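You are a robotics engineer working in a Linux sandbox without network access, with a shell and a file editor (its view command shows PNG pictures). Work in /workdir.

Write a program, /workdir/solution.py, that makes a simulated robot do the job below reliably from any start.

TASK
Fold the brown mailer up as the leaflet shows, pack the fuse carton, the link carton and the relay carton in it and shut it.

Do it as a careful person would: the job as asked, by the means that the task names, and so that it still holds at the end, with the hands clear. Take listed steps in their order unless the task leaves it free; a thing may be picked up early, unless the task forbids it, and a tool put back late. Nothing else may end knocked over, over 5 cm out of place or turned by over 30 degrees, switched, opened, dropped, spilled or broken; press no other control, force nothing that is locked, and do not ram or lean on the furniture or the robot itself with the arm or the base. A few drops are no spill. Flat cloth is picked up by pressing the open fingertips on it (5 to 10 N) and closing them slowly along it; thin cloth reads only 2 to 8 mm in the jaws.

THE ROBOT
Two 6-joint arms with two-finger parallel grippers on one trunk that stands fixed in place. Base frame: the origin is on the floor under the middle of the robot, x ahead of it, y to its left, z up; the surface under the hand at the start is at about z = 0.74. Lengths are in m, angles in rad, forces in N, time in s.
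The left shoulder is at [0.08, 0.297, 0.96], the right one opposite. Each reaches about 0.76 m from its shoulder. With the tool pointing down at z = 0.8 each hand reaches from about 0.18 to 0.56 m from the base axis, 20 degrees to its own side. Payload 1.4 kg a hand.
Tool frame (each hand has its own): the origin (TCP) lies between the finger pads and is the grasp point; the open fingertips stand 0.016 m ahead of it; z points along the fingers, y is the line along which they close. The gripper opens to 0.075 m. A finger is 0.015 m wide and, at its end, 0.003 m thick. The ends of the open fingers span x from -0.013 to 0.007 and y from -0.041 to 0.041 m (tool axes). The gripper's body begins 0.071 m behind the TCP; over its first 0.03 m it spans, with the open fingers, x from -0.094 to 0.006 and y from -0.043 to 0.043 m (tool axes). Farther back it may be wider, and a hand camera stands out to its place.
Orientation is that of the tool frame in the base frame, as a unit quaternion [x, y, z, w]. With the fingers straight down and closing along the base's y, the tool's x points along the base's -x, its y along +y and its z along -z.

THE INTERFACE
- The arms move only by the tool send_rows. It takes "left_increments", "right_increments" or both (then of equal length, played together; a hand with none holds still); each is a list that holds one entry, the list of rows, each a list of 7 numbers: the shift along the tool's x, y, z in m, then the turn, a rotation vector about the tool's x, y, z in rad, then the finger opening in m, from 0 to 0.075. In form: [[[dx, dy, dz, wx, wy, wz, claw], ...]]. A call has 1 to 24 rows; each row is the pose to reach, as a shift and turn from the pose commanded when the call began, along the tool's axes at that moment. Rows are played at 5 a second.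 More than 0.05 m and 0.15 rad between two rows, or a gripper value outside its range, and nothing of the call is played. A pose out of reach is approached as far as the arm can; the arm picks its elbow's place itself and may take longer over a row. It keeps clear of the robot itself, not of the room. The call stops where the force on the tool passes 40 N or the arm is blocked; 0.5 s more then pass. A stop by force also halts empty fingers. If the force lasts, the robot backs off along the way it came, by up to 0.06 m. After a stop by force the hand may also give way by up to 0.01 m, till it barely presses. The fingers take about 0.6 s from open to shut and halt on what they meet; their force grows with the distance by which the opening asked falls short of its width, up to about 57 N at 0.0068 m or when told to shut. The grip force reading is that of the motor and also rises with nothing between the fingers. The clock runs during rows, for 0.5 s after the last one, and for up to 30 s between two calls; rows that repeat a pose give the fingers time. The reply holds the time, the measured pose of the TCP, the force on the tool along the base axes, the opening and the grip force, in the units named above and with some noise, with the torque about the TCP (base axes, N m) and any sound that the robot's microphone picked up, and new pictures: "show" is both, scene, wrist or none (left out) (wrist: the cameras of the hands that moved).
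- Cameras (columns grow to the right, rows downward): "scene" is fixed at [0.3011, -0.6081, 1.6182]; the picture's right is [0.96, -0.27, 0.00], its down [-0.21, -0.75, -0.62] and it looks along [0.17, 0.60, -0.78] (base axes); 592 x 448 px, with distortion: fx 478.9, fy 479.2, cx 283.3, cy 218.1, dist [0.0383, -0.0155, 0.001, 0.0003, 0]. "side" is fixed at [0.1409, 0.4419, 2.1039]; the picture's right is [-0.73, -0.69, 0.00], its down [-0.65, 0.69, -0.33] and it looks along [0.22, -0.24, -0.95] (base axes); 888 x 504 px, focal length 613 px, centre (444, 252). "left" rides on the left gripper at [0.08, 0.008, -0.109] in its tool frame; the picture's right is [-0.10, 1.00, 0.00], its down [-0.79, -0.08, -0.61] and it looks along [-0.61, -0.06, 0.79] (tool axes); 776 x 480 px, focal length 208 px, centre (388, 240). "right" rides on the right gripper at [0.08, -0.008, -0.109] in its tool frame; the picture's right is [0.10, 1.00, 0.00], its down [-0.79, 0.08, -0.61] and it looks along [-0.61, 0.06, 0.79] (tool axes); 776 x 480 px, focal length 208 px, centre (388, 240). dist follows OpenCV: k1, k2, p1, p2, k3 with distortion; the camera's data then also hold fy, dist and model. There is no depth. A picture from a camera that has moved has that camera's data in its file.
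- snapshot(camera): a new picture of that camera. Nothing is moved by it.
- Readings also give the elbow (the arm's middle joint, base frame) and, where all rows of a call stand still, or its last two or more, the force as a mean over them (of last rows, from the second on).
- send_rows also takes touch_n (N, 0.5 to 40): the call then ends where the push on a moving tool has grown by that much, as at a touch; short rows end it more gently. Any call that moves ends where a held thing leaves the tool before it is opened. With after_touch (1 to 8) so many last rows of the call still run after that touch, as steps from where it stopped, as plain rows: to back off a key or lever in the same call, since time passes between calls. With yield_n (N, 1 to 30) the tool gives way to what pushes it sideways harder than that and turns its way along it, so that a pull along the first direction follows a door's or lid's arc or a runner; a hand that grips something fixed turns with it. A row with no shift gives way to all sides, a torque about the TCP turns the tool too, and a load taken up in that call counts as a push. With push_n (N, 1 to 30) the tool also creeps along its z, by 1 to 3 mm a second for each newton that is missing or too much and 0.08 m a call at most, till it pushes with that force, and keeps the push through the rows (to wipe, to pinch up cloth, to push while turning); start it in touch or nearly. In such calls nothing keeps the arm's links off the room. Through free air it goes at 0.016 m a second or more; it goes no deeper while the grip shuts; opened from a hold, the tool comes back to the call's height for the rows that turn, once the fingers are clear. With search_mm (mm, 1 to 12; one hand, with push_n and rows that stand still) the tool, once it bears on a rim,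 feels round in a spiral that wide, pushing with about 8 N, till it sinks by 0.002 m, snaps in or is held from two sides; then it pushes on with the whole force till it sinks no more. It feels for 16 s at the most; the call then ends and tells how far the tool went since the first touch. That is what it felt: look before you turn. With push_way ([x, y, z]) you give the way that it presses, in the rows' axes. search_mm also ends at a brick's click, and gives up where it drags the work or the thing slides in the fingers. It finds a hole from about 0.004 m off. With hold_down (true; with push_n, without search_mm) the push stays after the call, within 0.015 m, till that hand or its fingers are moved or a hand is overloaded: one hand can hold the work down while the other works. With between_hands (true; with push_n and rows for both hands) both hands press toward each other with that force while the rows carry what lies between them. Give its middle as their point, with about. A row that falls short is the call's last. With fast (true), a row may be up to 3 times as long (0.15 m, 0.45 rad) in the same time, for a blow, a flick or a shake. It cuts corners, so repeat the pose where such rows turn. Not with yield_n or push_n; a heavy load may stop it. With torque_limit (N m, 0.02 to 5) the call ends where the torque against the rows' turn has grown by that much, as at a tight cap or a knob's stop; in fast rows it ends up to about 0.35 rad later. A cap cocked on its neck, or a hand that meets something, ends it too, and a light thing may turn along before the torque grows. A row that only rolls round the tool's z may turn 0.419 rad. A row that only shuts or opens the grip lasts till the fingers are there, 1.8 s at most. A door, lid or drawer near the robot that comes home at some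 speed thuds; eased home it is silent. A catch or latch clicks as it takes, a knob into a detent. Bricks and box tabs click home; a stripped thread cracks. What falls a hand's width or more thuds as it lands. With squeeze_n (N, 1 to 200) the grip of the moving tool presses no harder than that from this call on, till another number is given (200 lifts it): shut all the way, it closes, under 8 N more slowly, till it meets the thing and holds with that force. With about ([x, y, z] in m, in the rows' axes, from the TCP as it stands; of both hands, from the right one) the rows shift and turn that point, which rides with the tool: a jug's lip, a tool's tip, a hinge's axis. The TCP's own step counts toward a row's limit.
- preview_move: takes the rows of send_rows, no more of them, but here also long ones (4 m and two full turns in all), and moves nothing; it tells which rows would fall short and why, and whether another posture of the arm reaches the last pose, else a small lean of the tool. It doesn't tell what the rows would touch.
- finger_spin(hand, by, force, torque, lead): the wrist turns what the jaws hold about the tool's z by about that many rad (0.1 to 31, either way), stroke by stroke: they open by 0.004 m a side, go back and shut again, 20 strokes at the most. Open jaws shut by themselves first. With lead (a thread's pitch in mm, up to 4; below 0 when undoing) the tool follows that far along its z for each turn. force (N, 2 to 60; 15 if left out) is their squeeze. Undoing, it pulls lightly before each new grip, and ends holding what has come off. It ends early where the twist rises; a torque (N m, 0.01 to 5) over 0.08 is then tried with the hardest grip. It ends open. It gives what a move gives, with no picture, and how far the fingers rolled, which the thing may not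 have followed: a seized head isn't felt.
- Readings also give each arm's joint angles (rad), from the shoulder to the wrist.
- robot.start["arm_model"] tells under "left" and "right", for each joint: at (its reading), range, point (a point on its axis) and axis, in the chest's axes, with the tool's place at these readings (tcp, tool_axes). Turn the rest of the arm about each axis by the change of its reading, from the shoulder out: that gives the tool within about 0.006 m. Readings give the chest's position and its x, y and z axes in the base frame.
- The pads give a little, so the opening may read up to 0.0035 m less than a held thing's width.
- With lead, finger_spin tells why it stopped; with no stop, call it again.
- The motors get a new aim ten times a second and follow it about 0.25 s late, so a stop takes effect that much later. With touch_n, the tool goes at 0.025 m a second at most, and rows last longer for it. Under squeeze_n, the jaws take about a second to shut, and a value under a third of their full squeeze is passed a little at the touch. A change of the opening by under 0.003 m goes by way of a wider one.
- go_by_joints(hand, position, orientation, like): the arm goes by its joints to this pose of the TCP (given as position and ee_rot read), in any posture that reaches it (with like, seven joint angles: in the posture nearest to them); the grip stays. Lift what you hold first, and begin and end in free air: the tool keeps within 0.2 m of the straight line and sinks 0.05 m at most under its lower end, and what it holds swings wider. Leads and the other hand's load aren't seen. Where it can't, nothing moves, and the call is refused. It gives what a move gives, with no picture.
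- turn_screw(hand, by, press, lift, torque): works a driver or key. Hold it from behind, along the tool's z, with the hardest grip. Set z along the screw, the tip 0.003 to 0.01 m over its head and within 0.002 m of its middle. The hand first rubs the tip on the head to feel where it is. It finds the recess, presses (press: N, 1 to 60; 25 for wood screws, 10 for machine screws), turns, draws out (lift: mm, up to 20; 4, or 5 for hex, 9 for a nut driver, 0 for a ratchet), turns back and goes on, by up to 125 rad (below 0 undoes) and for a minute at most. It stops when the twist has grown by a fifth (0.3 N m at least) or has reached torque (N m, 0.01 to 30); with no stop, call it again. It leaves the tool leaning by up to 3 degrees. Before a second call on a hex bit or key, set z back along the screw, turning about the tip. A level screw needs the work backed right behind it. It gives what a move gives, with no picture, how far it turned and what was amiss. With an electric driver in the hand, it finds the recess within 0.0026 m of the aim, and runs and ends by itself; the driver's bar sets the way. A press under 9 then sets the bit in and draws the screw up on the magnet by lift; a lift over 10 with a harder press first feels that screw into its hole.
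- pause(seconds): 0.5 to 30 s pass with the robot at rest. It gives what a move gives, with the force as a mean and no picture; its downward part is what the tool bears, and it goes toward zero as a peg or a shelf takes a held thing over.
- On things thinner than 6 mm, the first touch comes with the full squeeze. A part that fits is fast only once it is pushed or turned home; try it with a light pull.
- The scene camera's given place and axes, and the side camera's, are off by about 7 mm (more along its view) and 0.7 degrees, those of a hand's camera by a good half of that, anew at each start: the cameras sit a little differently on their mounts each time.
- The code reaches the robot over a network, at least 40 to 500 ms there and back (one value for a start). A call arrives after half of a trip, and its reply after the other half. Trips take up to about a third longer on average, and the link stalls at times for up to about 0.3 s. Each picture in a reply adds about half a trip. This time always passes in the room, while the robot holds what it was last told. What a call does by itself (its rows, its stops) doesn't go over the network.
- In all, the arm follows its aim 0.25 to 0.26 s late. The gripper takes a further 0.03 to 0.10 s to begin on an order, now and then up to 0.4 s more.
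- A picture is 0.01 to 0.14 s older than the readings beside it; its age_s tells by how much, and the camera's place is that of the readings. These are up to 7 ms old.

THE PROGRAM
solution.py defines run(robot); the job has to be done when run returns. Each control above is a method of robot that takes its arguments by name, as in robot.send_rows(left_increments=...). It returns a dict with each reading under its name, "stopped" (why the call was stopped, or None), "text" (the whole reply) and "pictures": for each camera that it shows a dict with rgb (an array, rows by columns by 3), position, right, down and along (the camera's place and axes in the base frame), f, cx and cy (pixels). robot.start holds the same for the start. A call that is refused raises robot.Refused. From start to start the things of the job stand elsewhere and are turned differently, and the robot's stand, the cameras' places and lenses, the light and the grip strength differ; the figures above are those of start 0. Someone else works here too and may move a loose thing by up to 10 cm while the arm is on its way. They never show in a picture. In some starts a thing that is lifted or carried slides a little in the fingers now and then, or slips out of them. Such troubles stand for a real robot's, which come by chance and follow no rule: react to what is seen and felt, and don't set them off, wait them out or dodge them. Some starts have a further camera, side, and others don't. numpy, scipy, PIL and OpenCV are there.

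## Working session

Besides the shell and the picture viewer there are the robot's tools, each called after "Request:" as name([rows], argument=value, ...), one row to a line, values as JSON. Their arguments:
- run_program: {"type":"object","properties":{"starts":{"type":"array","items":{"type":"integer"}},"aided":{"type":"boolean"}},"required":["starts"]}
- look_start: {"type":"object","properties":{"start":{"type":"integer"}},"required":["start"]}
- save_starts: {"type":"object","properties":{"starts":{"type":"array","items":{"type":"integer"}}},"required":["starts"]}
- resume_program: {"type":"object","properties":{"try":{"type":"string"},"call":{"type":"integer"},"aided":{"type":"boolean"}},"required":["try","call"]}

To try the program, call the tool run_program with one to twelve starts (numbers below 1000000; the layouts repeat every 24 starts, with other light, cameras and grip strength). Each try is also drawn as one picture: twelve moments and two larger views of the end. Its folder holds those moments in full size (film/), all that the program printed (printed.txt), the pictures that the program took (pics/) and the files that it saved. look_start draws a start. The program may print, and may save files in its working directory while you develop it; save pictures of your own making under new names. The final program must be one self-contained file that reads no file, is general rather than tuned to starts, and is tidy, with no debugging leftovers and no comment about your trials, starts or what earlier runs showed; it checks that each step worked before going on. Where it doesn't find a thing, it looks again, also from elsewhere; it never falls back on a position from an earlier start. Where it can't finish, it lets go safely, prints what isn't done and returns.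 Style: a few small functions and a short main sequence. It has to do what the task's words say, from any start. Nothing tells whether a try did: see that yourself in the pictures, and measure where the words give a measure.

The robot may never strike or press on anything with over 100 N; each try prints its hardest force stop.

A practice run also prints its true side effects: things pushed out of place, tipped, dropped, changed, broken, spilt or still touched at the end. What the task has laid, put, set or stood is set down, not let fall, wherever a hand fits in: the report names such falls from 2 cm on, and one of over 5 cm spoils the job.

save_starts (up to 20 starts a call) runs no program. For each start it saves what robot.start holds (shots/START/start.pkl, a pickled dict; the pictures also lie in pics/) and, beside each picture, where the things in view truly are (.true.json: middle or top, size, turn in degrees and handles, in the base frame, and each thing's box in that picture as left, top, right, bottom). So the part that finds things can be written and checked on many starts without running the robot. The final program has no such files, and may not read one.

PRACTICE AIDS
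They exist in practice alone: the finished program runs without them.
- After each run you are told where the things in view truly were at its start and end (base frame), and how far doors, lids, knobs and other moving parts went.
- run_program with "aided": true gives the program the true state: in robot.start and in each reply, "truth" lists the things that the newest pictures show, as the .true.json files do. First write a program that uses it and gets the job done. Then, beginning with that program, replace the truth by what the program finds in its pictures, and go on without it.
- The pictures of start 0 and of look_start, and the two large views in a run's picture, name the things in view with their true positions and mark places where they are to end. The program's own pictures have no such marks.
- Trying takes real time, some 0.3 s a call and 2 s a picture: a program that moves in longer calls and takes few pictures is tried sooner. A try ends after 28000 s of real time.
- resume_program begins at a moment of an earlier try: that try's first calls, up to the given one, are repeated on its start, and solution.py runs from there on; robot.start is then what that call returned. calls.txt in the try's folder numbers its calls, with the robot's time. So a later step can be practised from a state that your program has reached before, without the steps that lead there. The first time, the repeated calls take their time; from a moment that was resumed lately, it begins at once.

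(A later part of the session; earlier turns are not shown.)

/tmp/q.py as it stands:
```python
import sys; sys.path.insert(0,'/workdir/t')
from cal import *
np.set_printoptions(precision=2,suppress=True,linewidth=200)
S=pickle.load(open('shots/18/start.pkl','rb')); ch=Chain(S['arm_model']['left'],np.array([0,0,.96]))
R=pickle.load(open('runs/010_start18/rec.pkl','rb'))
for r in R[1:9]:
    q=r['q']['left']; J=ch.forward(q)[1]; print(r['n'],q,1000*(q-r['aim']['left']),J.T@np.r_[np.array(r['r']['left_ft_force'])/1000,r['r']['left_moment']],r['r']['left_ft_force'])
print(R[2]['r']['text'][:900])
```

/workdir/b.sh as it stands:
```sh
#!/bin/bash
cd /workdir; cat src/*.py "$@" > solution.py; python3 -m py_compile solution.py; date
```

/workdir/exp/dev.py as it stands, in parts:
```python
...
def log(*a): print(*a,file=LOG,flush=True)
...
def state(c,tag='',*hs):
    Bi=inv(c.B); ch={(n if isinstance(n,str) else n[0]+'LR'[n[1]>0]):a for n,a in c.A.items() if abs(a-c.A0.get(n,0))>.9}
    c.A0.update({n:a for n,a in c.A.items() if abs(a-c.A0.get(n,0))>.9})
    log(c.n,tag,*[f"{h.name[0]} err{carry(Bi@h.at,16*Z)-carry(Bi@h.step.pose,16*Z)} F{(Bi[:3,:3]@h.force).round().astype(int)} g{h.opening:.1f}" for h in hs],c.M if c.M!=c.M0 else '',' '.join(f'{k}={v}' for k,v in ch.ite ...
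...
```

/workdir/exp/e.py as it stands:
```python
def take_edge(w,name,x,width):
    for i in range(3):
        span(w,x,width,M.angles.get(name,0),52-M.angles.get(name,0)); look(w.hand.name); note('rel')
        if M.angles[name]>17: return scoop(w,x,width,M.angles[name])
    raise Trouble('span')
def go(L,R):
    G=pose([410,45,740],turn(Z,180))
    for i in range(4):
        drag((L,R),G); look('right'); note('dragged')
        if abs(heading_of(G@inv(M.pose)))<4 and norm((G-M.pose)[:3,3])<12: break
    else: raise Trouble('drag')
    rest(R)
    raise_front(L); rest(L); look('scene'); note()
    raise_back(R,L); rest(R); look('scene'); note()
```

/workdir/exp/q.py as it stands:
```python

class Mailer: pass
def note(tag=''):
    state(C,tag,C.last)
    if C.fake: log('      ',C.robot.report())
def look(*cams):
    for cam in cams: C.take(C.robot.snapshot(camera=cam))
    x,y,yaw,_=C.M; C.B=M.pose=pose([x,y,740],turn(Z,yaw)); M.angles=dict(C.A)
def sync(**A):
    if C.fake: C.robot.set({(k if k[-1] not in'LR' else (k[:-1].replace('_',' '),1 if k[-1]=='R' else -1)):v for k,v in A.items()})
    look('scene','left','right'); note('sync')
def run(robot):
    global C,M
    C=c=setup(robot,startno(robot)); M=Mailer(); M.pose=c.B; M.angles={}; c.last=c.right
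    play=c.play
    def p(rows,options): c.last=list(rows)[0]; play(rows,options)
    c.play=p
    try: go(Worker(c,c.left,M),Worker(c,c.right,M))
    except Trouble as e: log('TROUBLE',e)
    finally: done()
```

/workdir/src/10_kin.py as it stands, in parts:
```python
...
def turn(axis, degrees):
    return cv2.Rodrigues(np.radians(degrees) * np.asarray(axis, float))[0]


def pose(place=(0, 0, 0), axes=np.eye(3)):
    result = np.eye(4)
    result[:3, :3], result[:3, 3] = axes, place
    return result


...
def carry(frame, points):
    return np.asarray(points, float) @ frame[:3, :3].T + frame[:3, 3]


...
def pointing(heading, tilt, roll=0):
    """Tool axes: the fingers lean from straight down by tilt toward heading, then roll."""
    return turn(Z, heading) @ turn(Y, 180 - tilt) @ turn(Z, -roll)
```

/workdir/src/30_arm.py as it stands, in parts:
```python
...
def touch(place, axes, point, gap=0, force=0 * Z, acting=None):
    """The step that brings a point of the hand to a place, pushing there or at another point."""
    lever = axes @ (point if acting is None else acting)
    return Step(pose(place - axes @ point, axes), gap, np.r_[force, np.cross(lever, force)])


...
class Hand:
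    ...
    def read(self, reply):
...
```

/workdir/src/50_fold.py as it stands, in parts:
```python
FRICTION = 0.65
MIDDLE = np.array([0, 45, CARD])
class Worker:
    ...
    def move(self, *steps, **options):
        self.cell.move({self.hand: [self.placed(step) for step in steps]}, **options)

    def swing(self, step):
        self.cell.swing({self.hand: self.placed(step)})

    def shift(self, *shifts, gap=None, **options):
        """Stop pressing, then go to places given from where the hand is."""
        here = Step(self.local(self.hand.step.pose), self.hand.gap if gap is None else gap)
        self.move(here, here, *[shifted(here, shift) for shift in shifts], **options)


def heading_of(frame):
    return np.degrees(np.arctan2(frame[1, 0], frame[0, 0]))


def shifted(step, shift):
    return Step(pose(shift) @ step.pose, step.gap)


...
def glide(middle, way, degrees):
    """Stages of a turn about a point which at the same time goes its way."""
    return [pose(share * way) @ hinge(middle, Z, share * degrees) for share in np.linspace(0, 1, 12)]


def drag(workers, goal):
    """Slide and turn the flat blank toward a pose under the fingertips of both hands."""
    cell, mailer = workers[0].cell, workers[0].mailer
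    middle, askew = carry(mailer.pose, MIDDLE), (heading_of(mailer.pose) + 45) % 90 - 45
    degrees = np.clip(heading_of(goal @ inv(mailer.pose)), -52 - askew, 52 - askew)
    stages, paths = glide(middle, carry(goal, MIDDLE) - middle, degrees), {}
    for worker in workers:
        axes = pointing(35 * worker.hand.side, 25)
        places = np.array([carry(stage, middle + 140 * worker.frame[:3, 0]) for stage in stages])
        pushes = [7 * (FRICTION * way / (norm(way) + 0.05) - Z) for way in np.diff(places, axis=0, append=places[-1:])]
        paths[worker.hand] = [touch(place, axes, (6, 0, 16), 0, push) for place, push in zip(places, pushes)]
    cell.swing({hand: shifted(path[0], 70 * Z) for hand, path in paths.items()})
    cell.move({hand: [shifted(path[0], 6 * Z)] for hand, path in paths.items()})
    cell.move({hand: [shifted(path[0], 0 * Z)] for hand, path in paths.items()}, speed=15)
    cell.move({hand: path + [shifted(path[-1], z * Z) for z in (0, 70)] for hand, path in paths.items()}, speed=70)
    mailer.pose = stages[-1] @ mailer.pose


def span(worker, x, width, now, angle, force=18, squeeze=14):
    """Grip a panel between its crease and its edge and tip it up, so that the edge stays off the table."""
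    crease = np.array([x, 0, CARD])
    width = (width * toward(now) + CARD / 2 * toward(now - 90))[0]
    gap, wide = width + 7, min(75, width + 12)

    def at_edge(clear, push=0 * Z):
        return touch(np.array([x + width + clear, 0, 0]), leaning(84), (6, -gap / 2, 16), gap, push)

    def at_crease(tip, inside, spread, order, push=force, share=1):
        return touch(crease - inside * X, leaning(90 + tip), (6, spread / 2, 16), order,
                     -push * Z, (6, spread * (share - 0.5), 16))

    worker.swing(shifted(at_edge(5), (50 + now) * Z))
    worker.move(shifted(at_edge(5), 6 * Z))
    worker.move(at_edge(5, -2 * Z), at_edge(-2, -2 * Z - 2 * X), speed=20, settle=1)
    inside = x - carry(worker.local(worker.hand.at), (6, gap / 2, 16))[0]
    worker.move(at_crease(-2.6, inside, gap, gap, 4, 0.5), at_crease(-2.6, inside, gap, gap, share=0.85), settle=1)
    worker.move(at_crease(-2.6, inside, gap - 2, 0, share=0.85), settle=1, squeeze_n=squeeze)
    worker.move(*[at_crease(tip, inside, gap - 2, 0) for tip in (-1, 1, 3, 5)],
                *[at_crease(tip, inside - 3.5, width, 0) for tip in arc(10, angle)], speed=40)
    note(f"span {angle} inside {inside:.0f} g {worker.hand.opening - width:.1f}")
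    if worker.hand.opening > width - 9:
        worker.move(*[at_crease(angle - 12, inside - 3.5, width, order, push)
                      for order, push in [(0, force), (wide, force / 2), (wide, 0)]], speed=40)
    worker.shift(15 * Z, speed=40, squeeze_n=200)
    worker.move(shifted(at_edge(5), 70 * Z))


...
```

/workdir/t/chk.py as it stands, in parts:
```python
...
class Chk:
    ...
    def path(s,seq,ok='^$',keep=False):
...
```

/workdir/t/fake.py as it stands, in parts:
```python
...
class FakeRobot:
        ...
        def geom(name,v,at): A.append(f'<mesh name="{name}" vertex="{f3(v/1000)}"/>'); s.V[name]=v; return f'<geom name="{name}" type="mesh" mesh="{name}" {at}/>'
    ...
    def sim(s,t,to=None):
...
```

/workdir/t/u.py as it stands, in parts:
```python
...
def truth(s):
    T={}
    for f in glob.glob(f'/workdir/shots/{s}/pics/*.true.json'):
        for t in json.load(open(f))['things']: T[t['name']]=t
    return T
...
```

```bash
cd /workdir && cat > exp/e2.py <<'E'
def go(L,R):
    r=C.robot; sim=r.sim; k=[0]
    def s2(t,to=None):
        sim(t,to); k[0]+=1
        if k[0]%2==0:
            f=np.zeros(6); D={}
            for i,con in enumerate(r.d.contact):
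                mujoco.mj_contactForce(r.m,r.d,i,f); key=(r.gn[con.geom[0]][:2]+'/'+r.gn[con.geom[1]]); D[key]=D.get(key,0)+np.array([f[0],norm(f[1:3])])
            t={k:v for k,v in D.items() if v[0]>1.5}
            if t: print(t)
    r.sim=s2
    drag((L,R),pose([410,45,740],turn(Z,180))); note('slid')
E
./b.sh exp/dev.py exp/q.py exp/e2.py && time python3 t/fake.py 18 | sed "s/np.float64//g;s/array//g;s/[(){}']//g"; cat /tmp/fake/log.txt
```

```text
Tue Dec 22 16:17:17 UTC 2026
ta/outerR: [4.3, 1.2], ta/outerL: [3.9, 1.5], Lf/outerL: [4.6, 2.5], Rf/outerR: [4.8, 1.9]
ta/outerL: [7.2, 4.7], Lf/outerL: [9.4, 6.6]
ta/floor: [2.2, 1.5], ta/outerR: [5.6, 3.6], ta/outerL: [8. , 5.2], ta/rimL: [3.6, 2.3], Lf/outerL: [12.3,  8.1], Rf/outerR: [8.2, 6.4]
ta/front: [4.1, 2.7], ta/outerR: [19.8, 12.9], ta/outerL: [8.9, 5.8], ta/rimL: [2.4, 1.6], Lf/outerL: [11.9,  8.5], Rf/outerR: [22.5, 16.9]
ta/floor: [8.3, 5.4], ta/back: [2.8, 1.8], ta/outerR: [10.2,  6.6], ta/outerL: [5.2, 3.4], ta/rimL: [3.9, 2.6], Lf/outerL: [12.8,  8.6], Rf/outerR: [17.2, 14.1]
ta/floor: [4.5, 2.9], ta/back: [1.6, 1.1], ta/outerR: [6.9, 4.5], ta/outerL: [8.8, 5.7], ta/rimL: [4.6, 3. ], Lf/outerL: [14.5,  9.9], Rf/outerR: [11.8,  8.6]
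ta/innerL: [2.3, 1.5], Lf/outerL: [2.8, 2.5]
ta/floor: [7.9, 5.1], ta/outerR: [6.2, 4. ], ta/outerL: [6.9, 4.5], Lf/outerL: [9.9, 7. ], Rf/outerR: [11.4,  8.4]
ta/floor: [1.8, 1.2], ta/outerL: [5.8, 3.8], ta/rimL: [2.7, 1.8], Lf/outerL: [11. ,  7.7]
ta/floor: [5.6, 3.6], ta/outerR: [3.3, 2.1], Rf/outerR: [8.7, 6.2]
ta/floor: [1.8, 1.2], ta/back_earL: [8.1, 5.3], Lf/back_earL: [11.1,  2.6]
ta/floor: [6.8, 4.4], ta/back_earL: [10.5,  5.9], Lf/back_earL: [13.2,  5.1], Rf/front_earR: [7.3, 6.4]
ta/floor: [4.8, 3.1], ta/front_earR: [2.8, 1.7], ta/back_earL: [11.8,  4.9], Lf/back_earL: [11.9,  4.8], Rf/front_earR: [7.2, 4.6]
ta/back_earL: [6.4, 4.1], Lf/back_earL: [7.4, 5.1]
dry run ok
5 slid l err[ 0.1  0.2 -0. ] F[0 0 0] g-4.0 (403, -21, -111, 0) 
       Lf/back_earL:19N Rf/front_earR:11N Rf/outerR:24N Lf/outerL:18N Rf/front:2N Rf/floor:1 Lf/table:3 Rf/table:3
real	0m4.076s
user	0m4.070s
sys	0m0.111s
```

```bash
cd /workdir && sed -i 's/axes = pointing(35 \* worker.hand.side, 25)/axes = pointing(80 * worker.hand.side, 35)/; s/pushes = \[7 \*/pushes = [5 */; s/for z in (0, 70)\] for hand, path in paths.items()}, speed=70/for z in (0, 70)] for hand, path in paths.items()}, speed=45/' src/50_fold.py; ./b.sh exp/dev.py exp/q.py exp/e.py && time python3 t/fake.py 18; cat /tmp/fake/log.txt
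```

```text
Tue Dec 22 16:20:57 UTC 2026
dry run ok
6 dragged l err[-0.   0.2 -0.1] F[0 0 0] g-4.0 (405, -20, -110, 0) 
       Rf/outerR:27N Lf/back_earL:9N Lf/outerL:12N Rf/front:3N Rf/front_earR:0 Rf/floor:1 Rf/table:3 Lf/table:3
12 dragged l err[-0.1  0.2 -0.1] F[0 0 0] g-4.0 (401, -3, -121, 0) 
       Rf/outerR:19N Lf/outerL:11N Rf/table:3 Lf/table:3 Lf/back_earL:3
17 dragged l err[-0.1  0.2 -0.1] F[0 0 0] g-4.0 (398, 6, -125, 0) 
       Rf/outerR:23N Lf/outerL:8N Rf/table:3 Lf/table:3 Lf/back_earL:7
22 dragged l err[-0.1  0.2 -0.1] F[0 0 0] g-4.0 (396, 13, -129, 0) 
       Rf/outerR:29N Lf/outerL:7N Rf/table:3 Lf/table:3
TROUBLE drag
real	0m11.775s
user	0m11.589s
sys	0m0.149s
```

```bash
cd /workdir && cat > exp/e2.py <<'E'
def go(L,R):
    mv=C.move
    def m(paths,**k):
        n=len(list(paths.values())[0])
        if n<10: return mv(paths,**k)
        for i in range(0,n,4):
            mv({h:p[i:i+4] for h,p in paths.items()},show='scene',**k); state(C,'  ',C.left,C.right)
    C.move=m
    drag((L,R),pose([410,45,740],turn(Z,180))); log(M.pose[:3,3],heading_of(M.pose)); look('right'); note('slid')
    C.move=mv
    for G in(pose([410,45,740],turn(Z,180)),pose([410,45,740],turn(Z,180)),pose([470,45,740],turn(Z,180)),pose([410,20,740],turn(Z,-130))):
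        drag((L,R),G); log(M.pose[:3,3],heading_of(M.pose)); look('right'); note('slid')
E
./b.sh exp/dev.py exp/q.py exp/e2.py && python3 t/fake.py 18; tail -3 /tmp/fake/log.txt
```

```text
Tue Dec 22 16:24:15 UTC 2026
dry run ok
[410.  20. 740.] -130.0
29 slid l err[-0.   0.1 -0.1] F[0 0 0] g-4.0  
       Rf/outerR:9N Lf/outerL:4N Rf/table:3 Lf/table:3
```

Request:
run_program(starts=[18], aided=true)

```text
start 18: the program ran to its end; ended at 62 s after 30 calls; force stops 0; side effects: none; picture: runs/037_start18/film.png
truly, at the start (base frame, m): brown mailer middle [0.409, -0.043, 0.741], turned -93.0 degrees; fuse carton middle [0.433, 0.261, 0.754], turned -68.0 degrees; brown mailer inside top [0.413, -0.043, 0.743], turned -93.0 degrees; link carton middle [0.328, -0.363, 0.752], turned -79.0 degrees; relay carton middle [0.325, 0.262, 0.755], turned -172.0 degrees; brown mailer right front ear middle [0.313, -0.165, 0.741], turned to -0.0 degrees (shut 90.0, open 0.0); brown mailer front wall middle [0.319, -0.038, 0.741], turned to 0.0 degrees (shut 90.0, open 0.0); brown mailer right outer wall middle [0.402, -0.178, 0.741], turned to -0.0 degrees (shut 90.0, open 0.0); brown mailer right wall top middle [0.4, -0.213, 0.741], turned to 0.0 degrees (shut 90.0, open 0.0); brown mailer right inner wall middle [0.398, -0.247, 0.741], turned to 0.0 degrees (shut 90.0, open 0.0); brown mailer right back ear middle [0.491, -0.174, 0.741], turned to 0.0 degrees (shut 90.0, open 0.0); brown mailer back wall middle [0.499, -0.048, 0.741], turned to -0.0 degrees (shut 90.0, open 0.0); brown mailer left front ear middle [0.326, 0.087, 0.741], turned to -0.0 degrees (shut 90.0, open 0.0); brown mailer left outer wall middle [0.416, 0.092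, 0.741], turned to -0.0 degrees (shut 90.0, open 0.0); brown mailer left wall top middle [0.418, 0.126, 0.741], turned to 0.0 degrees (shut 90.0, open 0.0); brown mailer left back ear middle [0.504, 0.078, 0.741], turned to 0.0 degrees (shut 90.0, open 0.0)
truly, at the end (base frame, m): brown mailer middle [0.42, 0.031, 0.742], turned -146.0 degrees; fuse carton middle [0.442, 0.273, 0.754], turned -52.0 degrees; brown mailer inside top [0.422, 0.028, 0.743], turned -146.0 degrees; link carton middle [0.328, -0.363, 0.752], turned -79.0 degrees; relay carton middle [0.325, 0.262, 0.755], turned -172.0 degrees; brown mailer lid middle [0.521, -0.117, 0.741], turned to 0.0 degrees (shut 90.0, open 0.0); brown mailer front wall middle [0.369, 0.106, 0.742], turned to -0.0 degrees (shut 90.0, open 0.0); brown mailer left lid wing middle [0.616, -0.053, 0.742], turned to 0.2 degrees (shut 90.0, open 0.0); brown mailer tuck flap middle [0.569, -0.187, 0.742], turned to 0.3 degrees (shut 90.0, open 0.0); brown mailer right front ear middle [0.265, 0.034, 0.742], turned to 0.1 degrees (shut 90.0, open 0.0); brown mailer back wall middle [0.471, -0.044, 0.742], turned to -0.0 degrees (shut 90.0, open 0.0); brown mailer right outer wall middle [0.308, -0.045, 0.742], turned to -0.0 degrees (shut 90.0, open 0.0); brown mailer left back ear middle [0.574, 0.029, 0.742], turned to 0.2 degrees (shut 90.0, open 0.0); brown mailer right lid wing middle [0.426, -0.183, 0.742], turned to 0.2 degrees (shut 90.0, open 0.0); brown mailer right wall top middle [0.279, -0.064, 0.742], turned to 0.4 degrees (shut 90.0, open 0.0); brown mailer left front ear middle [0.474, 0.176, 0.742], turned to 0.1 degrees (shut 90.0, open 0.0)
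truly, parts that move: brown mailer right front ear turns from 90 (shut) to 0 (open) degrees: -0 at the start, -0 to 0.1 on the way, 0.1 at the end; brown mailer front wall turns from 90 (shut) to 0 (open) degrees: 0 at the start, 0 to 0.1 on the way, -0 at the end; brown mailer right outer wall turns from 90 (shut) to 0 (open) degrees: -0 at the start, -0 to -0 on the way, -0 at the end; brown mailer right wall top turns from 90 (shut) to 0 (open) degrees: 0 at the start, 0 to 0.4 on the way, 0.4 at the end; brown mailer right inner wall turns from 90 (shut) to 0 (open) degrees: 0 at the start, 0 to 0 on the way, -0 at the end; brown mailer right back ear turns from 90 (shut) to 0 (open) degrees: 0 at the start, 0 to 0.1 on the way, 0.1 at the end; brown mailer back wall turns from 90 (shut) to 0 (open) degrees: -0 at the start, -0 to -0 on the way, -0 at the end; brown mailer left front ear turns from 90 (shut) to 0 (open) degrees: -0 at the start, -0 to 0.1 on the way, 0.1 at the end
```

```bash
cd /workdir && cat $(ls -d runs/* | tail -1)/log.txt
```

```text
4    l err[-3.   3.6 -0.9] F[-1 -4  2] g0.1 r err[-0.1  6.8 -0.9] F[1 5 4] g0.0 (406, -26, -103.0, 0) 
5    l err[-1.4  3.6 -0.8] F[ 0 -3  3] g0.1 r err[-0.9  3.2 -0.3] F[0 3 1] g0.0 (395, -4, -117.0, 0) 
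6    l err[-3.9 -0.1 -1.5] F[-1 -3  4] g0.1 r err[ 7.4  9.1 -1.2] F[ 7  2 13] g0.0 (390, 9, -127.0, 0) 
7    l err[-1.5 -0.2 -2.5] F[ 0  0 -2] g0.1 r err[ 1.3  0.5 -1.2] F[ 2 -2 -1] g0.0 (390, 10, -127.0, 0) 
[382.3  35.5 740. ] -142.0
8 slid l err[-1.1 -1.  -2.5] F[ 0  0 -2] g0.1  
[382.3  35.5 740. ] -142.0
13 slid l err[ 0.3 -1.8 -3. ] F[-1  1 -2] g0.1 (389, 29, -137.0, 0) 
[410.  45. 740.] 180.0
19 slid l err[ 0.3 -0.3 -2.1] F[ 0  0 -1] g0.1 (372, 33, -155.0, 0) 
[470.  45. 740.] 180.0
25 slid l err[-0.3  0.2 -1.6] F[ 0  1 -2] g0.1 (411, 35, -161.0, 0) 
[410.  20. 740.] -130.0
30 slid l err[-0.3 -1.  -1.4] F[ 0 -1 -1] g0.1 (420, 31, -146.0, 0) 
```

```bash
cd /workdir
sed -i 's/def drag(workers, goal):/def drag(workers, goal, P=9, D=140, V=45):/; s/axes = pointing(80 \* worker.hand.side, 35)/axes = pointing(28 * worker.hand.side, 15)/; s/pushes = \[5 \*/pushes = [P */; s/middle + 140 \* worker/middle + D * worker/; s/paths.items()}, speed=45/paths.items()}, speed=V/' src/50_fold.py
cat > exp/e2.py <<'E'
def go(L,R):
    for P,D,V in((5,140,45),(9,140,45),(14,140,45),(9,140,20),(9,200,45)):
      for a in(-130,-60):
        G=pose([440,-50,740],turn(Z,a))@pose([0,-45,0]); a0=C.M[2]
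        drag((L,R),G,P,D,V); log(P,D,V,a0,M.pose[:3,3],heading_of(M.pose)); look('right'); note('slid')
E
./b.sh exp/dev.py exp/q.py exp/e2.py && python3 t/fake.py 18; grep -v '^  ' /tmp/fake/log.txt | paste - - | cut -c1-40,75-
```

```text
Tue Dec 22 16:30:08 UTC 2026
         
line 524, in run
    try: go(Worker(c,c.left,M),Worker(c,c.right,M))
         
line 530, in go
    G=pose([440,-50,740],turn(Z,a))@pose([0,-45,0]); a0=C.M[2]
                                                        
TypeError: 'NoneType' object is not subscriptable
```

```bash
cd /workdir && sed -i 's/^def go(L,R):/def go(L,R):\n    look("right")/' exp/e2.py; ./b.sh exp/dev.py exp/q.py exp/e2.py && python3 t/fake.py 18; grep -v '^  ' /tmp/fake/log.txt | paste - - | sed 's/l err.*g[-0-9.]* / /'
```

```text
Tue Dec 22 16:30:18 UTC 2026
dry run ok
5 140 45 -93 [405.5 -21.1 740. ] -130.0	7 slid  (413, -41, -104, 0) 
5 140 45 -104 [401.  -72.5 740. ] -59.99999999999999	13 slid  (419, -47, -88, 0) 
9 140 45 -88 [405.5 -21.1 740. ] -130.0	19 slid  (419, -44, -104, 0) 
9 140 45 -104 [401.  -72.5 740. ] -59.99999999999999	25 slid  (420, -50, -86, 0) 
14 140 45 -86 [405.5 -21.1 740. ] -130.0	31 slid  (418, -45, -104, 0) 
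14 140 45 -104 [401.  -72.5 740. ] -59.99999999999999	37 slid  (416, -50, -86, 0) 
9 140 20 -86 [405.5 -21.1 740. ] -130.0	44 slid  (419, -46, -103, 0) 
9 140 20 -103 [401.  -72.5 740. ] -59.99999999999999	51 slid  (419, -50, -86, 0) 
TROUBLE the left hand cannot reach [570. 102. 813.] [ 0.2 -0.1 -1. ]	
```

Request:
run_program(starts=[18], aided=true)

```text
start 18: the program ran to its end; ended at 7 s after 4 calls; force stops 0; side effects: mailer left side is still touched; picture: runs/038_start18/film.png
truly, at the start (base frame, m): brown mailer middle [0.409, -0.043, 0.741], turned -93.0 degrees; fuse carton middle [0.433, 0.261, 0.754], turned -68.0 degrees; brown mailer inside top [0.413, -0.043, 0.743], turned -93.0 degrees; link carton middle [0.328, -0.363, 0.752], turned -79.0 degrees; relay carton middle [0.325, 0.262, 0.755], turned -172.0 degrees; brown mailer right front ear middle [0.313, -0.165, 0.741], turned to -0.0 degrees (shut 90.0, open 0.0); brown mailer front wall middle [0.319, -0.038, 0.741], turned to 0.0 degrees (shut 90.0, open 0.0); brown mailer right outer wall middle [0.402, -0.178, 0.741], turned to -0.0 degrees (shut 90.0, open 0.0); brown mailer right wall top middle [0.4, -0.213, 0.741], turned to 0.0 degrees (shut 90.0, open 0.0); brown mailer right inner wall middle [0.398, -0.247, 0.741], turned to 0.0 degrees (shut 90.0, open 0.0); brown mailer right back ear middle [0.491, -0.174, 0.741], turned to 0.0 degrees (shut 90.0, open 0.0); brown mailer back wall middle [0.499, -0.048, 0.741], turned to -0.0 degrees (shut 90.0, open 0.0); brown mailer left front ear middle [0.326, 0.087, 0.741], turned to -0.0 degrees (shut 90.0, open 0.0); brown mailer left outer wall middle [0.416, 0.092, 0.741], turned to -0.0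 degrees (shut 90.0, open 0.0); brown mailer left wall top middle [0.418, 0.126, 0.741], turned to 0.0 degrees (shut 90.0, open 0.0); brown mailer left back ear middle [0.504, 0.078, 0.741], turned to 0.0 degrees (shut 90.0, open 0.0)
truly, at the end (base frame, m): brown mailer middle [0.409, -0.043, 0.741], turned -93.0 degrees; fuse carton middle [0.433, 0.261, 0.754], turned -68.0 degrees; brown mailer inside top [0.413, -0.043, 0.743], turned -93.0 degrees; link carton middle [0.328, -0.363, 0.752], turned -79.0 degrees; relay carton middle [0.325, 0.262, 0.755], turned -172.0 degrees; brown mailer right back ear middle [0.491, -0.174, 0.741], turned to 0.0 degrees (shut 90.0, open 0.0); brown mailer left outer wall middle [0.416, 0.092, 0.741], turned to -0.0 degrees (shut 90.0, open 0.0); brown mailer right outer wall middle [0.402, -0.178, 0.742], turned to -0.0 degrees (shut 90.0, open 0.0); brown mailer left back ear middle [0.504, 0.078, 0.741], turned to 0.0 degrees (shut 90.0, open 0.0); brown mailer left wall top middle [0.418, 0.126, 0.741], turned to 0.0 degrees (shut 90.0, open 0.0); brown mailer right wall top middle [0.4, -0.213, 0.742], turned to -0.0 degrees (shut 90.0, open 0.0); brown mailer left inner wall middle [0.419, 0.161, 0.741], turned to 0.0 degrees (shut 90.0, open 0.0); brown mailer right inner wall middle [0.398, -0.247, 0.742], turned to -0.0 degrees (shut 90.0, open 0.0); brown mailer left front ear middle [0.326, 0.087, 0.741], turned to 0.0 degrees (shut 90.0, open 0.0); brown mailer right front ear middle [0.313, -0.165, 0.742], turned to -0.0 degrees (shut 90.0, open 0.0); brown mailer right lid wing middle [0.583, -0.168, 0.741], turned to 0.0 degrees (shut 90.0, open 0.0)
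truly, parts that move: brown mailer right front ear turns from 90 (shut) to 0 (open) degrees: -0 at the start, -0 to -0 on the way, -0 at the end; brown mailer front wall turns from 90 (shut) to 0 (open) degrees: 0 at the start, 0 to 0 on the way, 0 at the end; brown mailer right outer wall turns from 90 (shut) to 0 (open) degrees: -0 at the start, -0 to -0 on the way, -0 at the end; brown mailer right wall top turns from 90 (shut) to 0 (open) degrees: 0 at the start, 0 to 0 on the way, -0 at the end; brown mailer right inner wall turns from 90 (shut) to 0 (open) degrees: 0 at the start, 0 to 0 on the way, -0 at the end; brown mailer right back ear turns from 90 (shut) to 0 (open) degrees: 0 at the start, 0 to 0 on the way, 0 at the end; brown mailer back wall turns from 90 (shut) to 0 (open) degrees: -0 at the start, -0 to -0 on the way, -0 at the end; brown mailer left front ear turns from 90 (shut) to 0 (open) degrees: -0 at the start, -0 to -0 on the way, 0 at the end
```

```bash
cd /workdir && cat $(ls -d runs/* | tail -1)/log.txt | paste - - | sed 's/l err.*g[-0-9.]* / /'
```

```text
TROUBLE the left hand cannot reach [531.  56. 795.] [ 0.2 -0.1 -1. ]	
```

```bash
cd /workdir && sed -i 's/P=9, D=140, V=45):/P=9, D=140, V=45, T=15, G=0):/; s/pointing(28 \* worker.hand.side, 15)/pointing(28 * worker.hand.side, T)/; s/touch(place, axes, (6, 0, 16), 0, push) for place/touch(place, axes, (6, 0, 16), G, push) for place/' src/50_fold.py
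cat > exp/e2.py <<'E'
def go(L,R):
    look('right')
    def do(x,a,*p):
        a0=C.M[2]; m0=carry(M.pose,MIDDLE)
        try: drag((L,R),pose([x,-40,740],turn(Z,a))@pose([0,-45,0]),*p)
        except Trouble as e: log(e); L.shift(50*Z); R.shift(50*Z)
        m1=carry(M.pose,MIDDLE); a1=heading_of(M.pose); look('right'); log(p,'turn',round(a1-a0),C.M[2]-a0,'way',(m1-m0)[:2],(carry(M.pose,MIDDLE)-m0)[:2])
    do(390,-93,9,140,45,18,0)
    for p in((5,140,45,14,0),(10,140,45,14,0),(10,140,20,14,0),(10,200,45,14,0),(10,140,45,14,60),(10,140,45,7,0)):
      for a in(-120,-65): do(390,a,*p)
E
./b.sh exp/dev.py exp/q.py exp/e2.py
```

```text
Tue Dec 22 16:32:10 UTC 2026
```

Request:
run_program(starts=[18], aided=true)

```text
start 18: the program ran to its end; ended at 175 s after 79 calls; force stops 0; side effects: none; picture: runs/039_start18/film.png
truly, at the start (base frame, m): brown mailer middle [0.409, -0.043, 0.741], turned -93.0 degrees; fuse carton middle [0.433, 0.261, 0.754], turned -68.0 degrees; brown mailer inside top [0.413, -0.043, 0.743], turned -93.0 degrees; link carton middle [0.328, -0.363, 0.752], turned -79.0 degrees; relay carton middle [0.325, 0.262, 0.755], turned -172.0 degrees; brown mailer right front ear middle [0.313, -0.165, 0.741], turned to -0.0 degrees (shut 90.0, open 0.0); brown mailer front wall middle [0.319, -0.038, 0.741], turned to 0.0 degrees (shut 90.0, open 0.0); brown mailer right outer wall middle [0.402, -0.178, 0.741], turned to -0.0 degrees (shut 90.0, open 0.0); brown mailer right wall top middle [0.4, -0.213, 0.741], turned to 0.0 degrees (shut 90.0, open 0.0); brown mailer right inner wall middle [0.398, -0.247, 0.741], turned to 0.0 degrees (shut 90.0, open 0.0); brown mailer right back ear middle [0.491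, -0.174, 0.741], turned to 0.0 degrees (shut 90.0, open 0.0); brown mailer back wall middle [0.499, -0.048, 0.741], turned to -0.0 degrees (shut 90.0, open 0.0); brown mailer left front ear middle [0.326, 0.087, 0.741], turned to -0.0 degrees (shut 90.0, open 0.0); brown mailer left outer wall middle [0.416, 0.092, 0.741], turned to -0.0 degrees (shut 90.0, open 0.0); brown mailer left wall top middle [0.418, 0.126, 0.741], turned to 0.0 degrees (shut 90.0, open 0.0); brown mailer left back ear middle [0.504, 0.078, 0.741], turned to 0.0 degrees (shut 90.0, open 0.0)
truly, at the end (base frame, m): brown mailer middle [0.329, -0.055, 0.742], turned -84.0 degrees; fuse carton middle [0.433, 0.261, 0.754], turned -68.0 degrees; brown mailer inside top [0.333, -0.055, 0.743], turned -84.0 degrees; link carton middle [0.328, -0.363, 0.752], turned -79.0 degrees; relay carton middle [0.325, 0.262, 0.755], turned -172.0 degrees; brown mailer left outer wall middle [0.316, 0.079, 0.742], turned to -0.0 degrees (shut 90.0, open 0.0); brown mailer right back ear middle [0.43, -0.172, 0.742], turned to 0.0 degrees (shut 90.0, open 0.0); brown mailer left wall top middle [0.313, 0.114, 0.742], turned to 0.8 degrees (shut 90.0, open 0.0); brown mailer left inner wall middle [0.309, 0.148, 0.742], turned to 0.1 degrees (shut 90.0, open 0.0); brown mailer right lid wing middle [0.52, -0.152, 0.742], turned to 0.1 degrees (shut 90.0, open 0.0); brown mailer left back ear middle [0.406, 0.079, 0.742], turned to 0.1 degrees (shut 90.0, open 0.0); brown mailer left front ear middle [0.228, 0.062, 0.742], turned to 0.0 degrees (shut 90.0, open 0.0); brown mailer right outer wall middle [0.343, -0.189, 0.742], turned to 0.0 degrees (shut 90.0, open 0.0); brown mailer right wall top middle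 [0.346, -0.224, 0.742], turned to 0.2 degrees (shut 90.0, open 0.0); brown mailer back wall middle [0.42, -0.046, 0.742], turned to 0.0 degrees (shut 90.0, open 0.0); brown mailer right inner wall middle [0.349, -0.258, 0.742], turned to 0.1 degrees (shut 90.0, open 0.0)
truly, parts that move: brown mailer right front ear turns from 90 (shut) to 0 (open) degrees: -0 at the start, -0 to -0 on the way, 0 at the end; brown mailer front wall turns from 90 (shut) to 0 (open) degrees: 0 at the start, 0 to 0 on the way, 0 at the end; brown mailer right outer wall turns from 90 (shut) to 0 (open) degrees: -0 at the start, -0 to -0 on the way, 0 at the end; brown mailer right wall top turns from 90 (shut) to 0 (open) degrees: 0 at the start, -0.1 to 0.5 on the way, 0.2 at the end; brown mailer right inner wall turns from 90 (shut) to 0 (open) degrees: 0 at the start, 0 to 0.2 on the way, 0.1 at the end; brown mailer right back ear turns from 90 (shut) to 0 (open) degrees: 0 at the start, 0 to 0.1 on the way, 0 at the end; brown mailer back wall turns from 90 (shut) to 0 (open) degrees: -0 at the start, -0 to -0 on the way, 0 at the end; brown mailer left front ear turns from 90 (shut) to 0 (open) degrees: -0 at the start, -0 to -0 on the way, 0 at the end
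```

```bash
cd /workdir && cat $(ls -d runs/* | tail -1)/log.txt
```

```text
(9, 140, 45, 18, 0) turn 0 0.0 way [-63.9   5.4] [-45.   4.]
(5, 140, 45, 14, 0) turn -27 -16.0 way [-18.9   1.4] [-10.4  -0.3]
(5, 140, 45, 14, 0) turn 44 20.0 way [-8.5  1.7] [-32.6  -5.6]
(10, 140, 45, 14, 0) turn -31 -19.0 way [24.   7.2] [13.8 11.3]
(10, 140, 45, 14, 0) turn 43 12.0 way [10.2 -4.1] [-37.  -17.8]
(10, 140, 20, 14, 0) turn -24 -21.0 way [47.2 13.7] [39.3 13.3]
(10, 140, 20, 14, 0) turn 52 24.0 way [7.9 0.4] [-39.2 -12.9]
(10, 200, 45, 14, 0) turn -27 -6.0 way [47.1 13.4] [-11.5  30.3]
(10, 200, 45, 14, 0) turn 34 6.0 way [ 58.6 -17. ] [-20.5 -31.3]
(10, 140, 45, 14, 60) turn -27 -18.0 way [79.1 14.4] [70.1  0.2]
(10, 140, 45, 14, 60) turn 46 14.0 way [ 9.  14.1] [-37.3   0.6]
(10, 140, 45, 7, 0) turn -23 -17.0 way [46.3 13.5] [33.4 12.2]
(10, 140, 45, 7, 0) turn 49 30.0 way [12.9  1.3] [-3.4 -9. ]
```

```bash
cd /workdir
cat > /tmp/a.py <<'E'
exec(open('/workdir/t/chk.py').read())
for s in range(24):
    T=truth(s); t=T['brown mailer']; B=pose([t['centre'][0]*1000,t['centre'][1]*1000,740],turn(Z,t['yaw']))
    N=carry(B,[(120,128,0),(-120,128,0)]); N=N[np.argsort(N[:,1])]
    print(s,B[:2,3].round(),t['yaw'],'r',[round(norm(N[i,:2]-[60,y])) for i,y in((0,-300),(1,300))],'swap',[round(norm(N[i,:2]-[60,y])) for i,y in((1,-300),(0,300))],*[np.round(1000*np.array(T[k+' carton']['centre'][:2])) for k in('fuse','relay','link')])
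E
python3 /tmp/a.py | sed 's/\. / /g; s/\.\]/]/g'
```

```text
0 [402 108] -116.0 r [472, 529] swap [686, 539] [311 349] [404 368] [ 508 -333]
1 [408  50] -85.0 r [543, 480] swap [669, 604] [682 345] [396 428] [ 565 -184]
2 [ 465 -159] 36.0 r [291, 513] swap [531, 485] [461 355] [352 233] [ 507 -381]
3 [ 526 -142] 86.0 r [333, 467] swap [450, 644] [387 174] [591 246] [ 449 -539]
4 [526 -55] 145.0 r [496, 489] swap [361, 721] [503 199] [351 305] [ 604 -403]
5 [525  57] 75.0 r [414, 384] swap [628, 450] [427 364] [574 366] [ 402 -235]
6 [479  99] -147.0 r [449, 637] swap [689, 539] [374 313] [620 388] [ 296 -139]
7 [374 -50] -87.0 r [469, 490] swap [576, 644] [298 295] [579 190] [ 342 -398]
8 [417 -91] -111.0 r [436, 613] swap [588, 699] [490 317] [385 239] [ 429 -424]
9 [512  -4] 155.0 r [523, 469] swap [370, 692] [562 260] [390 201] [ 574 -313]
10 [446 -85] -64.0 r [577, 500] swap [587, 705] [380 196] [515 193] [ 479 -504]
11 [480  16] 171.0 r [546, 482] swap [350, 673] [378 247] [433 361] [ 460 -346]
12 [436 108] -101.0 r [548, 534] swap [726, 584] [345 354] [463 406] [ 379 -370]
13 [398 113] -85.0 r [565, 459] swap [709, 560] [595 364] [402 469] [ 633 -240]
14 [501  76] -140.0 r [476, 662] swap [710, 588] [525 351] [385 350] [ 508 -279]
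15 [423  20] -111.0 r [468, 567] swap [652, 620] [499 366] [373 314] [ 555 -350]
16 [498  42] -170.0 r [394, 683] swap [625, 530] [388 233] [432 413] [ 457 -372]
17 [ 487 -147] 5.0 r [401, 618] swap [609, 443] [501 359] [356 346] [ 475 -357]
18 [409 -43] -93.0 r [488, 535] swap [609, 665] [433 261] [325 262] [ 328 -363]
19 [429  76] -76.0 r [598, 470] swap [700, 607] [302 408] [505 317] [ 359 -314]
20 [ 455 -161] -51.0 r [584, 508] swap [523, 741] [423  71] [409 203] [ 355 -493]
21 [485 -91] -122.0 r [472, 696] swap [645, 732] [350 235] [456 300] [ 509 -382]
22 [454  46] -89.0 r [572, 536] swap [700, 643] [479 416] [624 507] [ 613 -283]
23 [429   7] -96.0 r [514, 542] swap [655, 644] [483 275] [579 296] [ 554 -250]
```

```bash
cd /workdir && python3 - <<'E'
s=open('src/50_fold.py').read()
a=s.index("def drag("); b=s.index("def span(")
s=s[:a]+'''def outstretched(hand, place, least=14):
    """Tool axes with which the arm reaches a place at ease."""
    way = (place - hand.chain.points[0])[:2]
    return pointing(np.degrees(np.arctan2(way[1], way[0])), max(least, (norm(way) - 410) / 5.2))


def drag(cell, mailer, goal, P=6, V=45):
    """Slide and turn the flat blank to a pose, with a fingertip on the table in each of its two notches."""
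    middle = carry(mailer.pose, MIDDLE)
    stages = glide(middle, carry(goal, MIDDLE) - middle, np.clip(heading_of(goal @ inv(mailer.pose)), -90, 90))
    tracks = [np.array([carry(stage @ mailer.pose, (x, 128, 0)) for stage in stages]) for x in (-122, 122)]
    paths = {}
    for hand, places in zip((cell.right, cell.left), sorted(tracks, key=lambda places: places[:, 1].mean())):
        pushes = [P * (FRICTION * way / (norm(way) + 0.05) - Z) for way in np.diff(places, axis=0, append=places[-1:])]
        paths[hand] = [touch(place, outstretched(hand, place), (6, 0, 16), 0, push) for place, push in zip(places, pushes)]
    cell.swing({hand: shifted(path[0], 70 * Z) for hand, path in paths.items()})
    cell.move({hand: [shifted(path[0], 9 * Z)] for hand, path in paths.items()})
    cell.move({hand: [shifted(path[0], 0 * Z)] for hand, path in paths.items()}, speed=15)
    cell.move({hand: path + [shifted(path[-1], z * Z) for z in (0, 70)] for hand, path in paths.items()}, speed=V)
    mailer.pose = stages[-1] @ mailer.pose


'''+s[b:]
open('src/50_fold.py','w').write(s)
E
cat > exp/e2.py <<'E'
def go(L,R):
    look('right')
    def do(x,y,a,*p):
        a0=C.M[2]; m0=carry(M.pose,MIDDLE)
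        try: drag(C,M,pose([x,y,740],turn(Z,a))@pose([0,-45,0]),*p)
        except Trouble as e: log(e); L.shift(50*Z); R.shift(50*Z)
        m1=carry(M.pose,MIDDLE); a1=heading_of(M.pose); look('right'); log(p,'turn',round(a1-a0),C.M[2]-a0,'way',(m1-m0)[:2],(carry(M.pose,MIDDLE)-m0)[:2])
        if C.fake: note()
    do(400,-40,-93,6,45); do(430,-40,-130,6,45); do(400,-40,-70,6,45); do(410,-40,-150,6,45); do(410,-20,180,6,45); do(440,-40,180,6,25); do(410,-40,-100,6,25); do(410,-40,180,4,25)
E
./b.sh exp/dev.py exp/q.py exp/e2.py;  python3 t/fake.py 18; cat /tmp/fake/log.txt | grep -v err
```

```text
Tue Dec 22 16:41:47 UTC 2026
dry run ok
(6, 45) turn 0 0 way [-53.9   5.4] [-45.   4.]
       Rf/wingR:11N Lf/back_earL:7N Rf/back_earR:8N Lf/table:11N Rf/table:8N Lf/wingL:1
(6, 45) turn -37 -33 way [21.1  1.4] [22.5  1.9]
       Lf/wingL:25N Rf/wingR:8N Rf/back_earR:8N Rf/table:15N Lf/table:0 Lf/back_earL:7
(6, 45) turn 56 48 way [-31.4  -0.5] [-33.4  -8.2]
       Rf/wingR:21N Lf/back_earL:8N Lf/table:19N Rf/table:1 Lf/wingL:4 Rf/back_earR:8 Rf/lid:8
(6, 45) turn -72 -64 way [12.   7.6] [14.7 16.2]
       Lf/wingL:35N Rf/wingR:6N Rf/back_earR:12N Rf/table:20N Lf/table:0 Lf/back_earL:6 Lf/lid:8
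(6, 45) turn 322 -31 way [-2.7 11.5] [-13.2  12.8]
       Rf/back_earR:18N Lf/wingL:7N Rf/wingR:3N Lf/table:31N Rf/table:12N Lf/back_earL:5
(6, 25) turn 353 2 way [ 40.5 -21.3] [ 8.6 -5.8]
       Lf/table:32N Rf/table:14N Rf/wingR:7N Lf/wingL:1N Rf/back:2 Rf/back_earR:2 Lf/back_earL:4 Rf/lid:6
(6, 25) turn 71 69 way [  2.  -15.6] [  7.  -15.9]
       Rf/wingR:15N Lf/back_earL:14N Rf/table:27N Lf/table:10N Rf/back_earR:2 Lf/wingL:4
(4, 25) turn 282 -74 way [-5.   0.4] [-6.9 -1.5]
       Rf/back_earR:18N Lf/wingL:17N Rf/wingR:5N Rf/table:11N Lf/table:17N Lf/back_earL:7
```

```bash
cd /workdir && python3 - <<'E'
s=open('src/50_fold.py').read()
s=s.replace("""    tracks = [np.array([carry(stage @ mailer.pose, (x, 128, 0)) for stage in stages]) for x in (-122, 122)]
""","""    tracks = [np.array([carry(mailer.pose, (136 * side, 132, 0))] +
                       [carry(stage @ mailer.pose, (116 * side, 126, 0)) for stage in stages]) for side in (-1, 1)]
""")
s=s.replace("outstretched(hand, place), (6, 0, 16), 0, push)","outstretched(hand, place), (3, 0, 16), 0, push)")
open('src/50_fold.py','w').write(s)
E
./b.sh exp/dev.py exp/q.py exp/e2.py
```

```text
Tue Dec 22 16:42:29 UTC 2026
```

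Request:
run_program(starts=[18], aided=true)

```text
start 18: the program ran to its end; ended at 117 s after 52 calls; force stops 1, the hardest at 42 N; side effects: none; picture: runs/040_start18/film.png
truly, at the start (base frame, m): brown mailer middle [0.409, -0.043, 0.741], turned -93.0 degrees; fuse carton middle [0.433, 0.261, 0.754], turned -68.0 degrees; brown mailer inside top [0.413, -0.043, 0.743], turned -93.0 degrees; link carton middle [0.328, -0.363, 0.752], turned -79.0 degrees; relay carton middle [0.325, 0.262, 0.755], turned -172.0 degrees; brown mailer right front ear middle [0.313, -0.165, 0.741], turned to -0.0 degrees (shut 90.0, open 0.0); brown mailer front wall middle [0.319, -0.038, 0.741], turned to 0.0 degrees (shut 90.0, open 0.0); brown mailer right outer wall middle [0.402, -0.178, 0.741], turned to -0.0 degrees (shut 90.0, open 0.0); brown mailer right wall top middle [0.4, -0.213, 0.741], turned to 0.0 degrees (shut 90.0, open 0.0); brown mailer right inner wall middle [0.398, -0.247, 0.741], turned to 0.0 degrees (shut 90.0, open 0.0); brown mailer right back ear middle [0.491, -0.174, 0.741], turned to 0.0 degrees (shut 90.0, open 0.0); brown mailer back wall middle [0.499, -0.048, 0.741], turned to -0.0 degrees (shut 90.0, open 0.0); brown mailer left front ear middle [0.326, 0.087, 0.741], turned to -0.0 degrees (shut 90.0, open 0.0); brown mailer left outer wall middle [0.416, 0.092, 0.741], turned to -0.0 degrees (shut 90.0, open 0.0); brown mailer left wall top middle [0.418, 0.126, 0.741], turned to 0.0 degrees (shut 90.0, open 0.0); brown mailer left back ear middle [0.504, 0.078, 0.741], turned to 0.0 degrees (shut 90.0, open 0.0)
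truly, at the end (base frame, m): brown mailer middle [0.391, 0.028, 0.742], turned -163.0 degrees; fuse carton middle [0.433, 0.261, 0.754], turned -68.0 degrees; brown mailer inside top [0.392, 0.024, 0.743], turned -163.0 degrees; link carton middle [0.328, -0.363, 0.752], turned -79.0 degrees; relay carton middle [0.325, 0.262, 0.755], turned -172.0 degrees; brown mailer right back ear middle [0.295, -0.094, 0.742], turned to -0.0 degrees (shut 90.0, open 0.0); brown mailer left lid wing middle [0.553, -0.112, 0.742], turned to 0.1 degrees (shut 90.0, open 0.0); brown mailer right lid wing middle [0.332, -0.178, 0.742], turned to 0.1 degrees (shut 90.0, open 0.0); brown mailer lid middle [0.442, -0.144, 0.742], turned to 0.0 degrees (shut 90.0, open 0.0); brown mailer left back ear middle [0.537, -0.021, 0.742], turned to 0.1 degrees (shut 90.0, open 0.0); brown mailer right outer wall middle [0.262, -0.011, 0.742], turned to 0.0 degrees (shut 90.0, open 0.0); brown mailer right wall top middle [0.228, -0.021, 0.742], turned to 0.0 degrees (shut 90.0, open 0.0); brown mailer tuck flap middle [0.467, -0.226, 0.742], turned to 0.1 degrees (shut 90.0, open 0.0); brown mailer back wall middle [0.417, -0.059, 0.742], turned to -0.0 degrees (shut 90.0, open 0.0); brown mailer right inner wall middle [0.195, -0.03, 0.742], turned to 0.0 degrees (shut 90.0, open 0.0); brown mailer left outer wall middle [0.52, 0.067, 0.742], turned to -0.0 degrees (shut 90.0, open 0.0)
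truly, parts that move: brown mailer right front ear turns from 90 (shut) to 0 (open) degrees: -0 at the start, -0 to -0 on the way, -0 at the end; brown mailer front wall turns from 90 (shut) to 0 (open) degrees: 0 at the start, 0 to 0 on the way, 0 at the end; brown mailer right outer wall turns from 90 (shut) to 0 (open) degrees: -0 at the start, -0 to -0 on the way, 0 at the end; brown mailer right wall top turns from 90 (shut) to 0 (open) degrees: 0 at the start, 0 to 0 on the way, 0 at the end; brown mailer right inner wall turns from 90 (shut) to 0 (open) degrees: 0 at the start, 0 to 0 on the way, 0 at the end; brown mailer right back ear turns from 90 (shut) to 0 (open) degrees: 0 at the start, 0 to 0.2 on the way, -0 at the end; brown mailer back wall turns from 90 (shut) to 0 (open) degrees: -0 at the start, -0.1 to -0 on the way, -0 at the end; brown mailer left front ear turns from 90 (shut) to 0 (open) degrees: -0 at the start, -0 to -0 on the way, -0 at the end
```

```bash
cd /workdir && cat $(ls -d runs/* | tail -1)/log.txt
```

```text
(6, 45) turn 0 0.0 way [-53.9   5.4] [-46.   4.]
  # 11 {'stopped in row 20 (left hand)': 'the force on the tool passed its limit at 42 N (the readings are from after the stop); the commanded pose is now the measured one'}
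a move was stopped: stopped in row 20 (left hand): the force on the tool passed its limit at 42 N (the readings are from after the stop); the commanded pose is now the measured one
(6, 45) turn 0 -4.0 way [0. 0.] [-11.3   6.9]
(6, 45) turn 27 21.0 way [ 3.3 -5.5] [ 5.  -3.6]
(6, 45) turn -74 -68.0 way [ 8.3 -1.9] [6.8 2.7]
(6, 45) turn 324 -32.0 way [ 1.5 15.4] [-6.3 15.5]
(6, 25) turn 356 1.0 way [ 37.9 -20.1] [12.8 -8.9]
(6, 25) turn 75 63.0 way [ -4.9 -11.2] [-15.2 -22. ]
(4, 25) turn 292 -51.0 way [10.3 10.9] [ 4.4 35.8]
```

```bash
cd /workdir; python3 - <<'E'
s=open('src/50_fold.py').read()
s=s.replace("least=14)","least=-8)").replace("(norm(way) - 410) / 5.2","(norm(way) - 440) / 4.3")
s=s.replace("P=6, V=45):","P=6, V=45, cage=1):")
s=s.replace("""    paths = {}
    for hand, places in zip(""","""    if not cage:
        askew = (heading_of(mailer.pose) + 45) % 90 - 45
        stages = glide(middle, carry(goal, MIDDLE) - middle, np.clip(heading_of(goal @ inv(mailer.pose)), -52 - askew, 52 - askew))
        tracks = [np.array([carry(stage, middle + 140 * side * turn(Z, askew) @ Y) for stage in stages]) for side in (-1, 1)]
    paths = {}
    for hand, places in zip(""")
s=s.replace("P * (FRICTION * way","P * ((0.85 if cage else FRICTION) * way")
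open('src/50_fold.py','w').write(s)
s=open('exp/e2.py').read()
s=s[:s.index("    do(400,-40,-93")]+"""    do(385,-30,-93,8,25,0)
    for p in((8,25,0),(4,25,0),(8,12,0),(4,25,1),(7,25,1)):
        for a in(-130,-55): do(385,-30,a,*p)
"""
open('exp/e2.py','w').write(s)
E
./b.sh exp/dev.py exp/q.py exp/e2.py
```

```text
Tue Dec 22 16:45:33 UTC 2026
```

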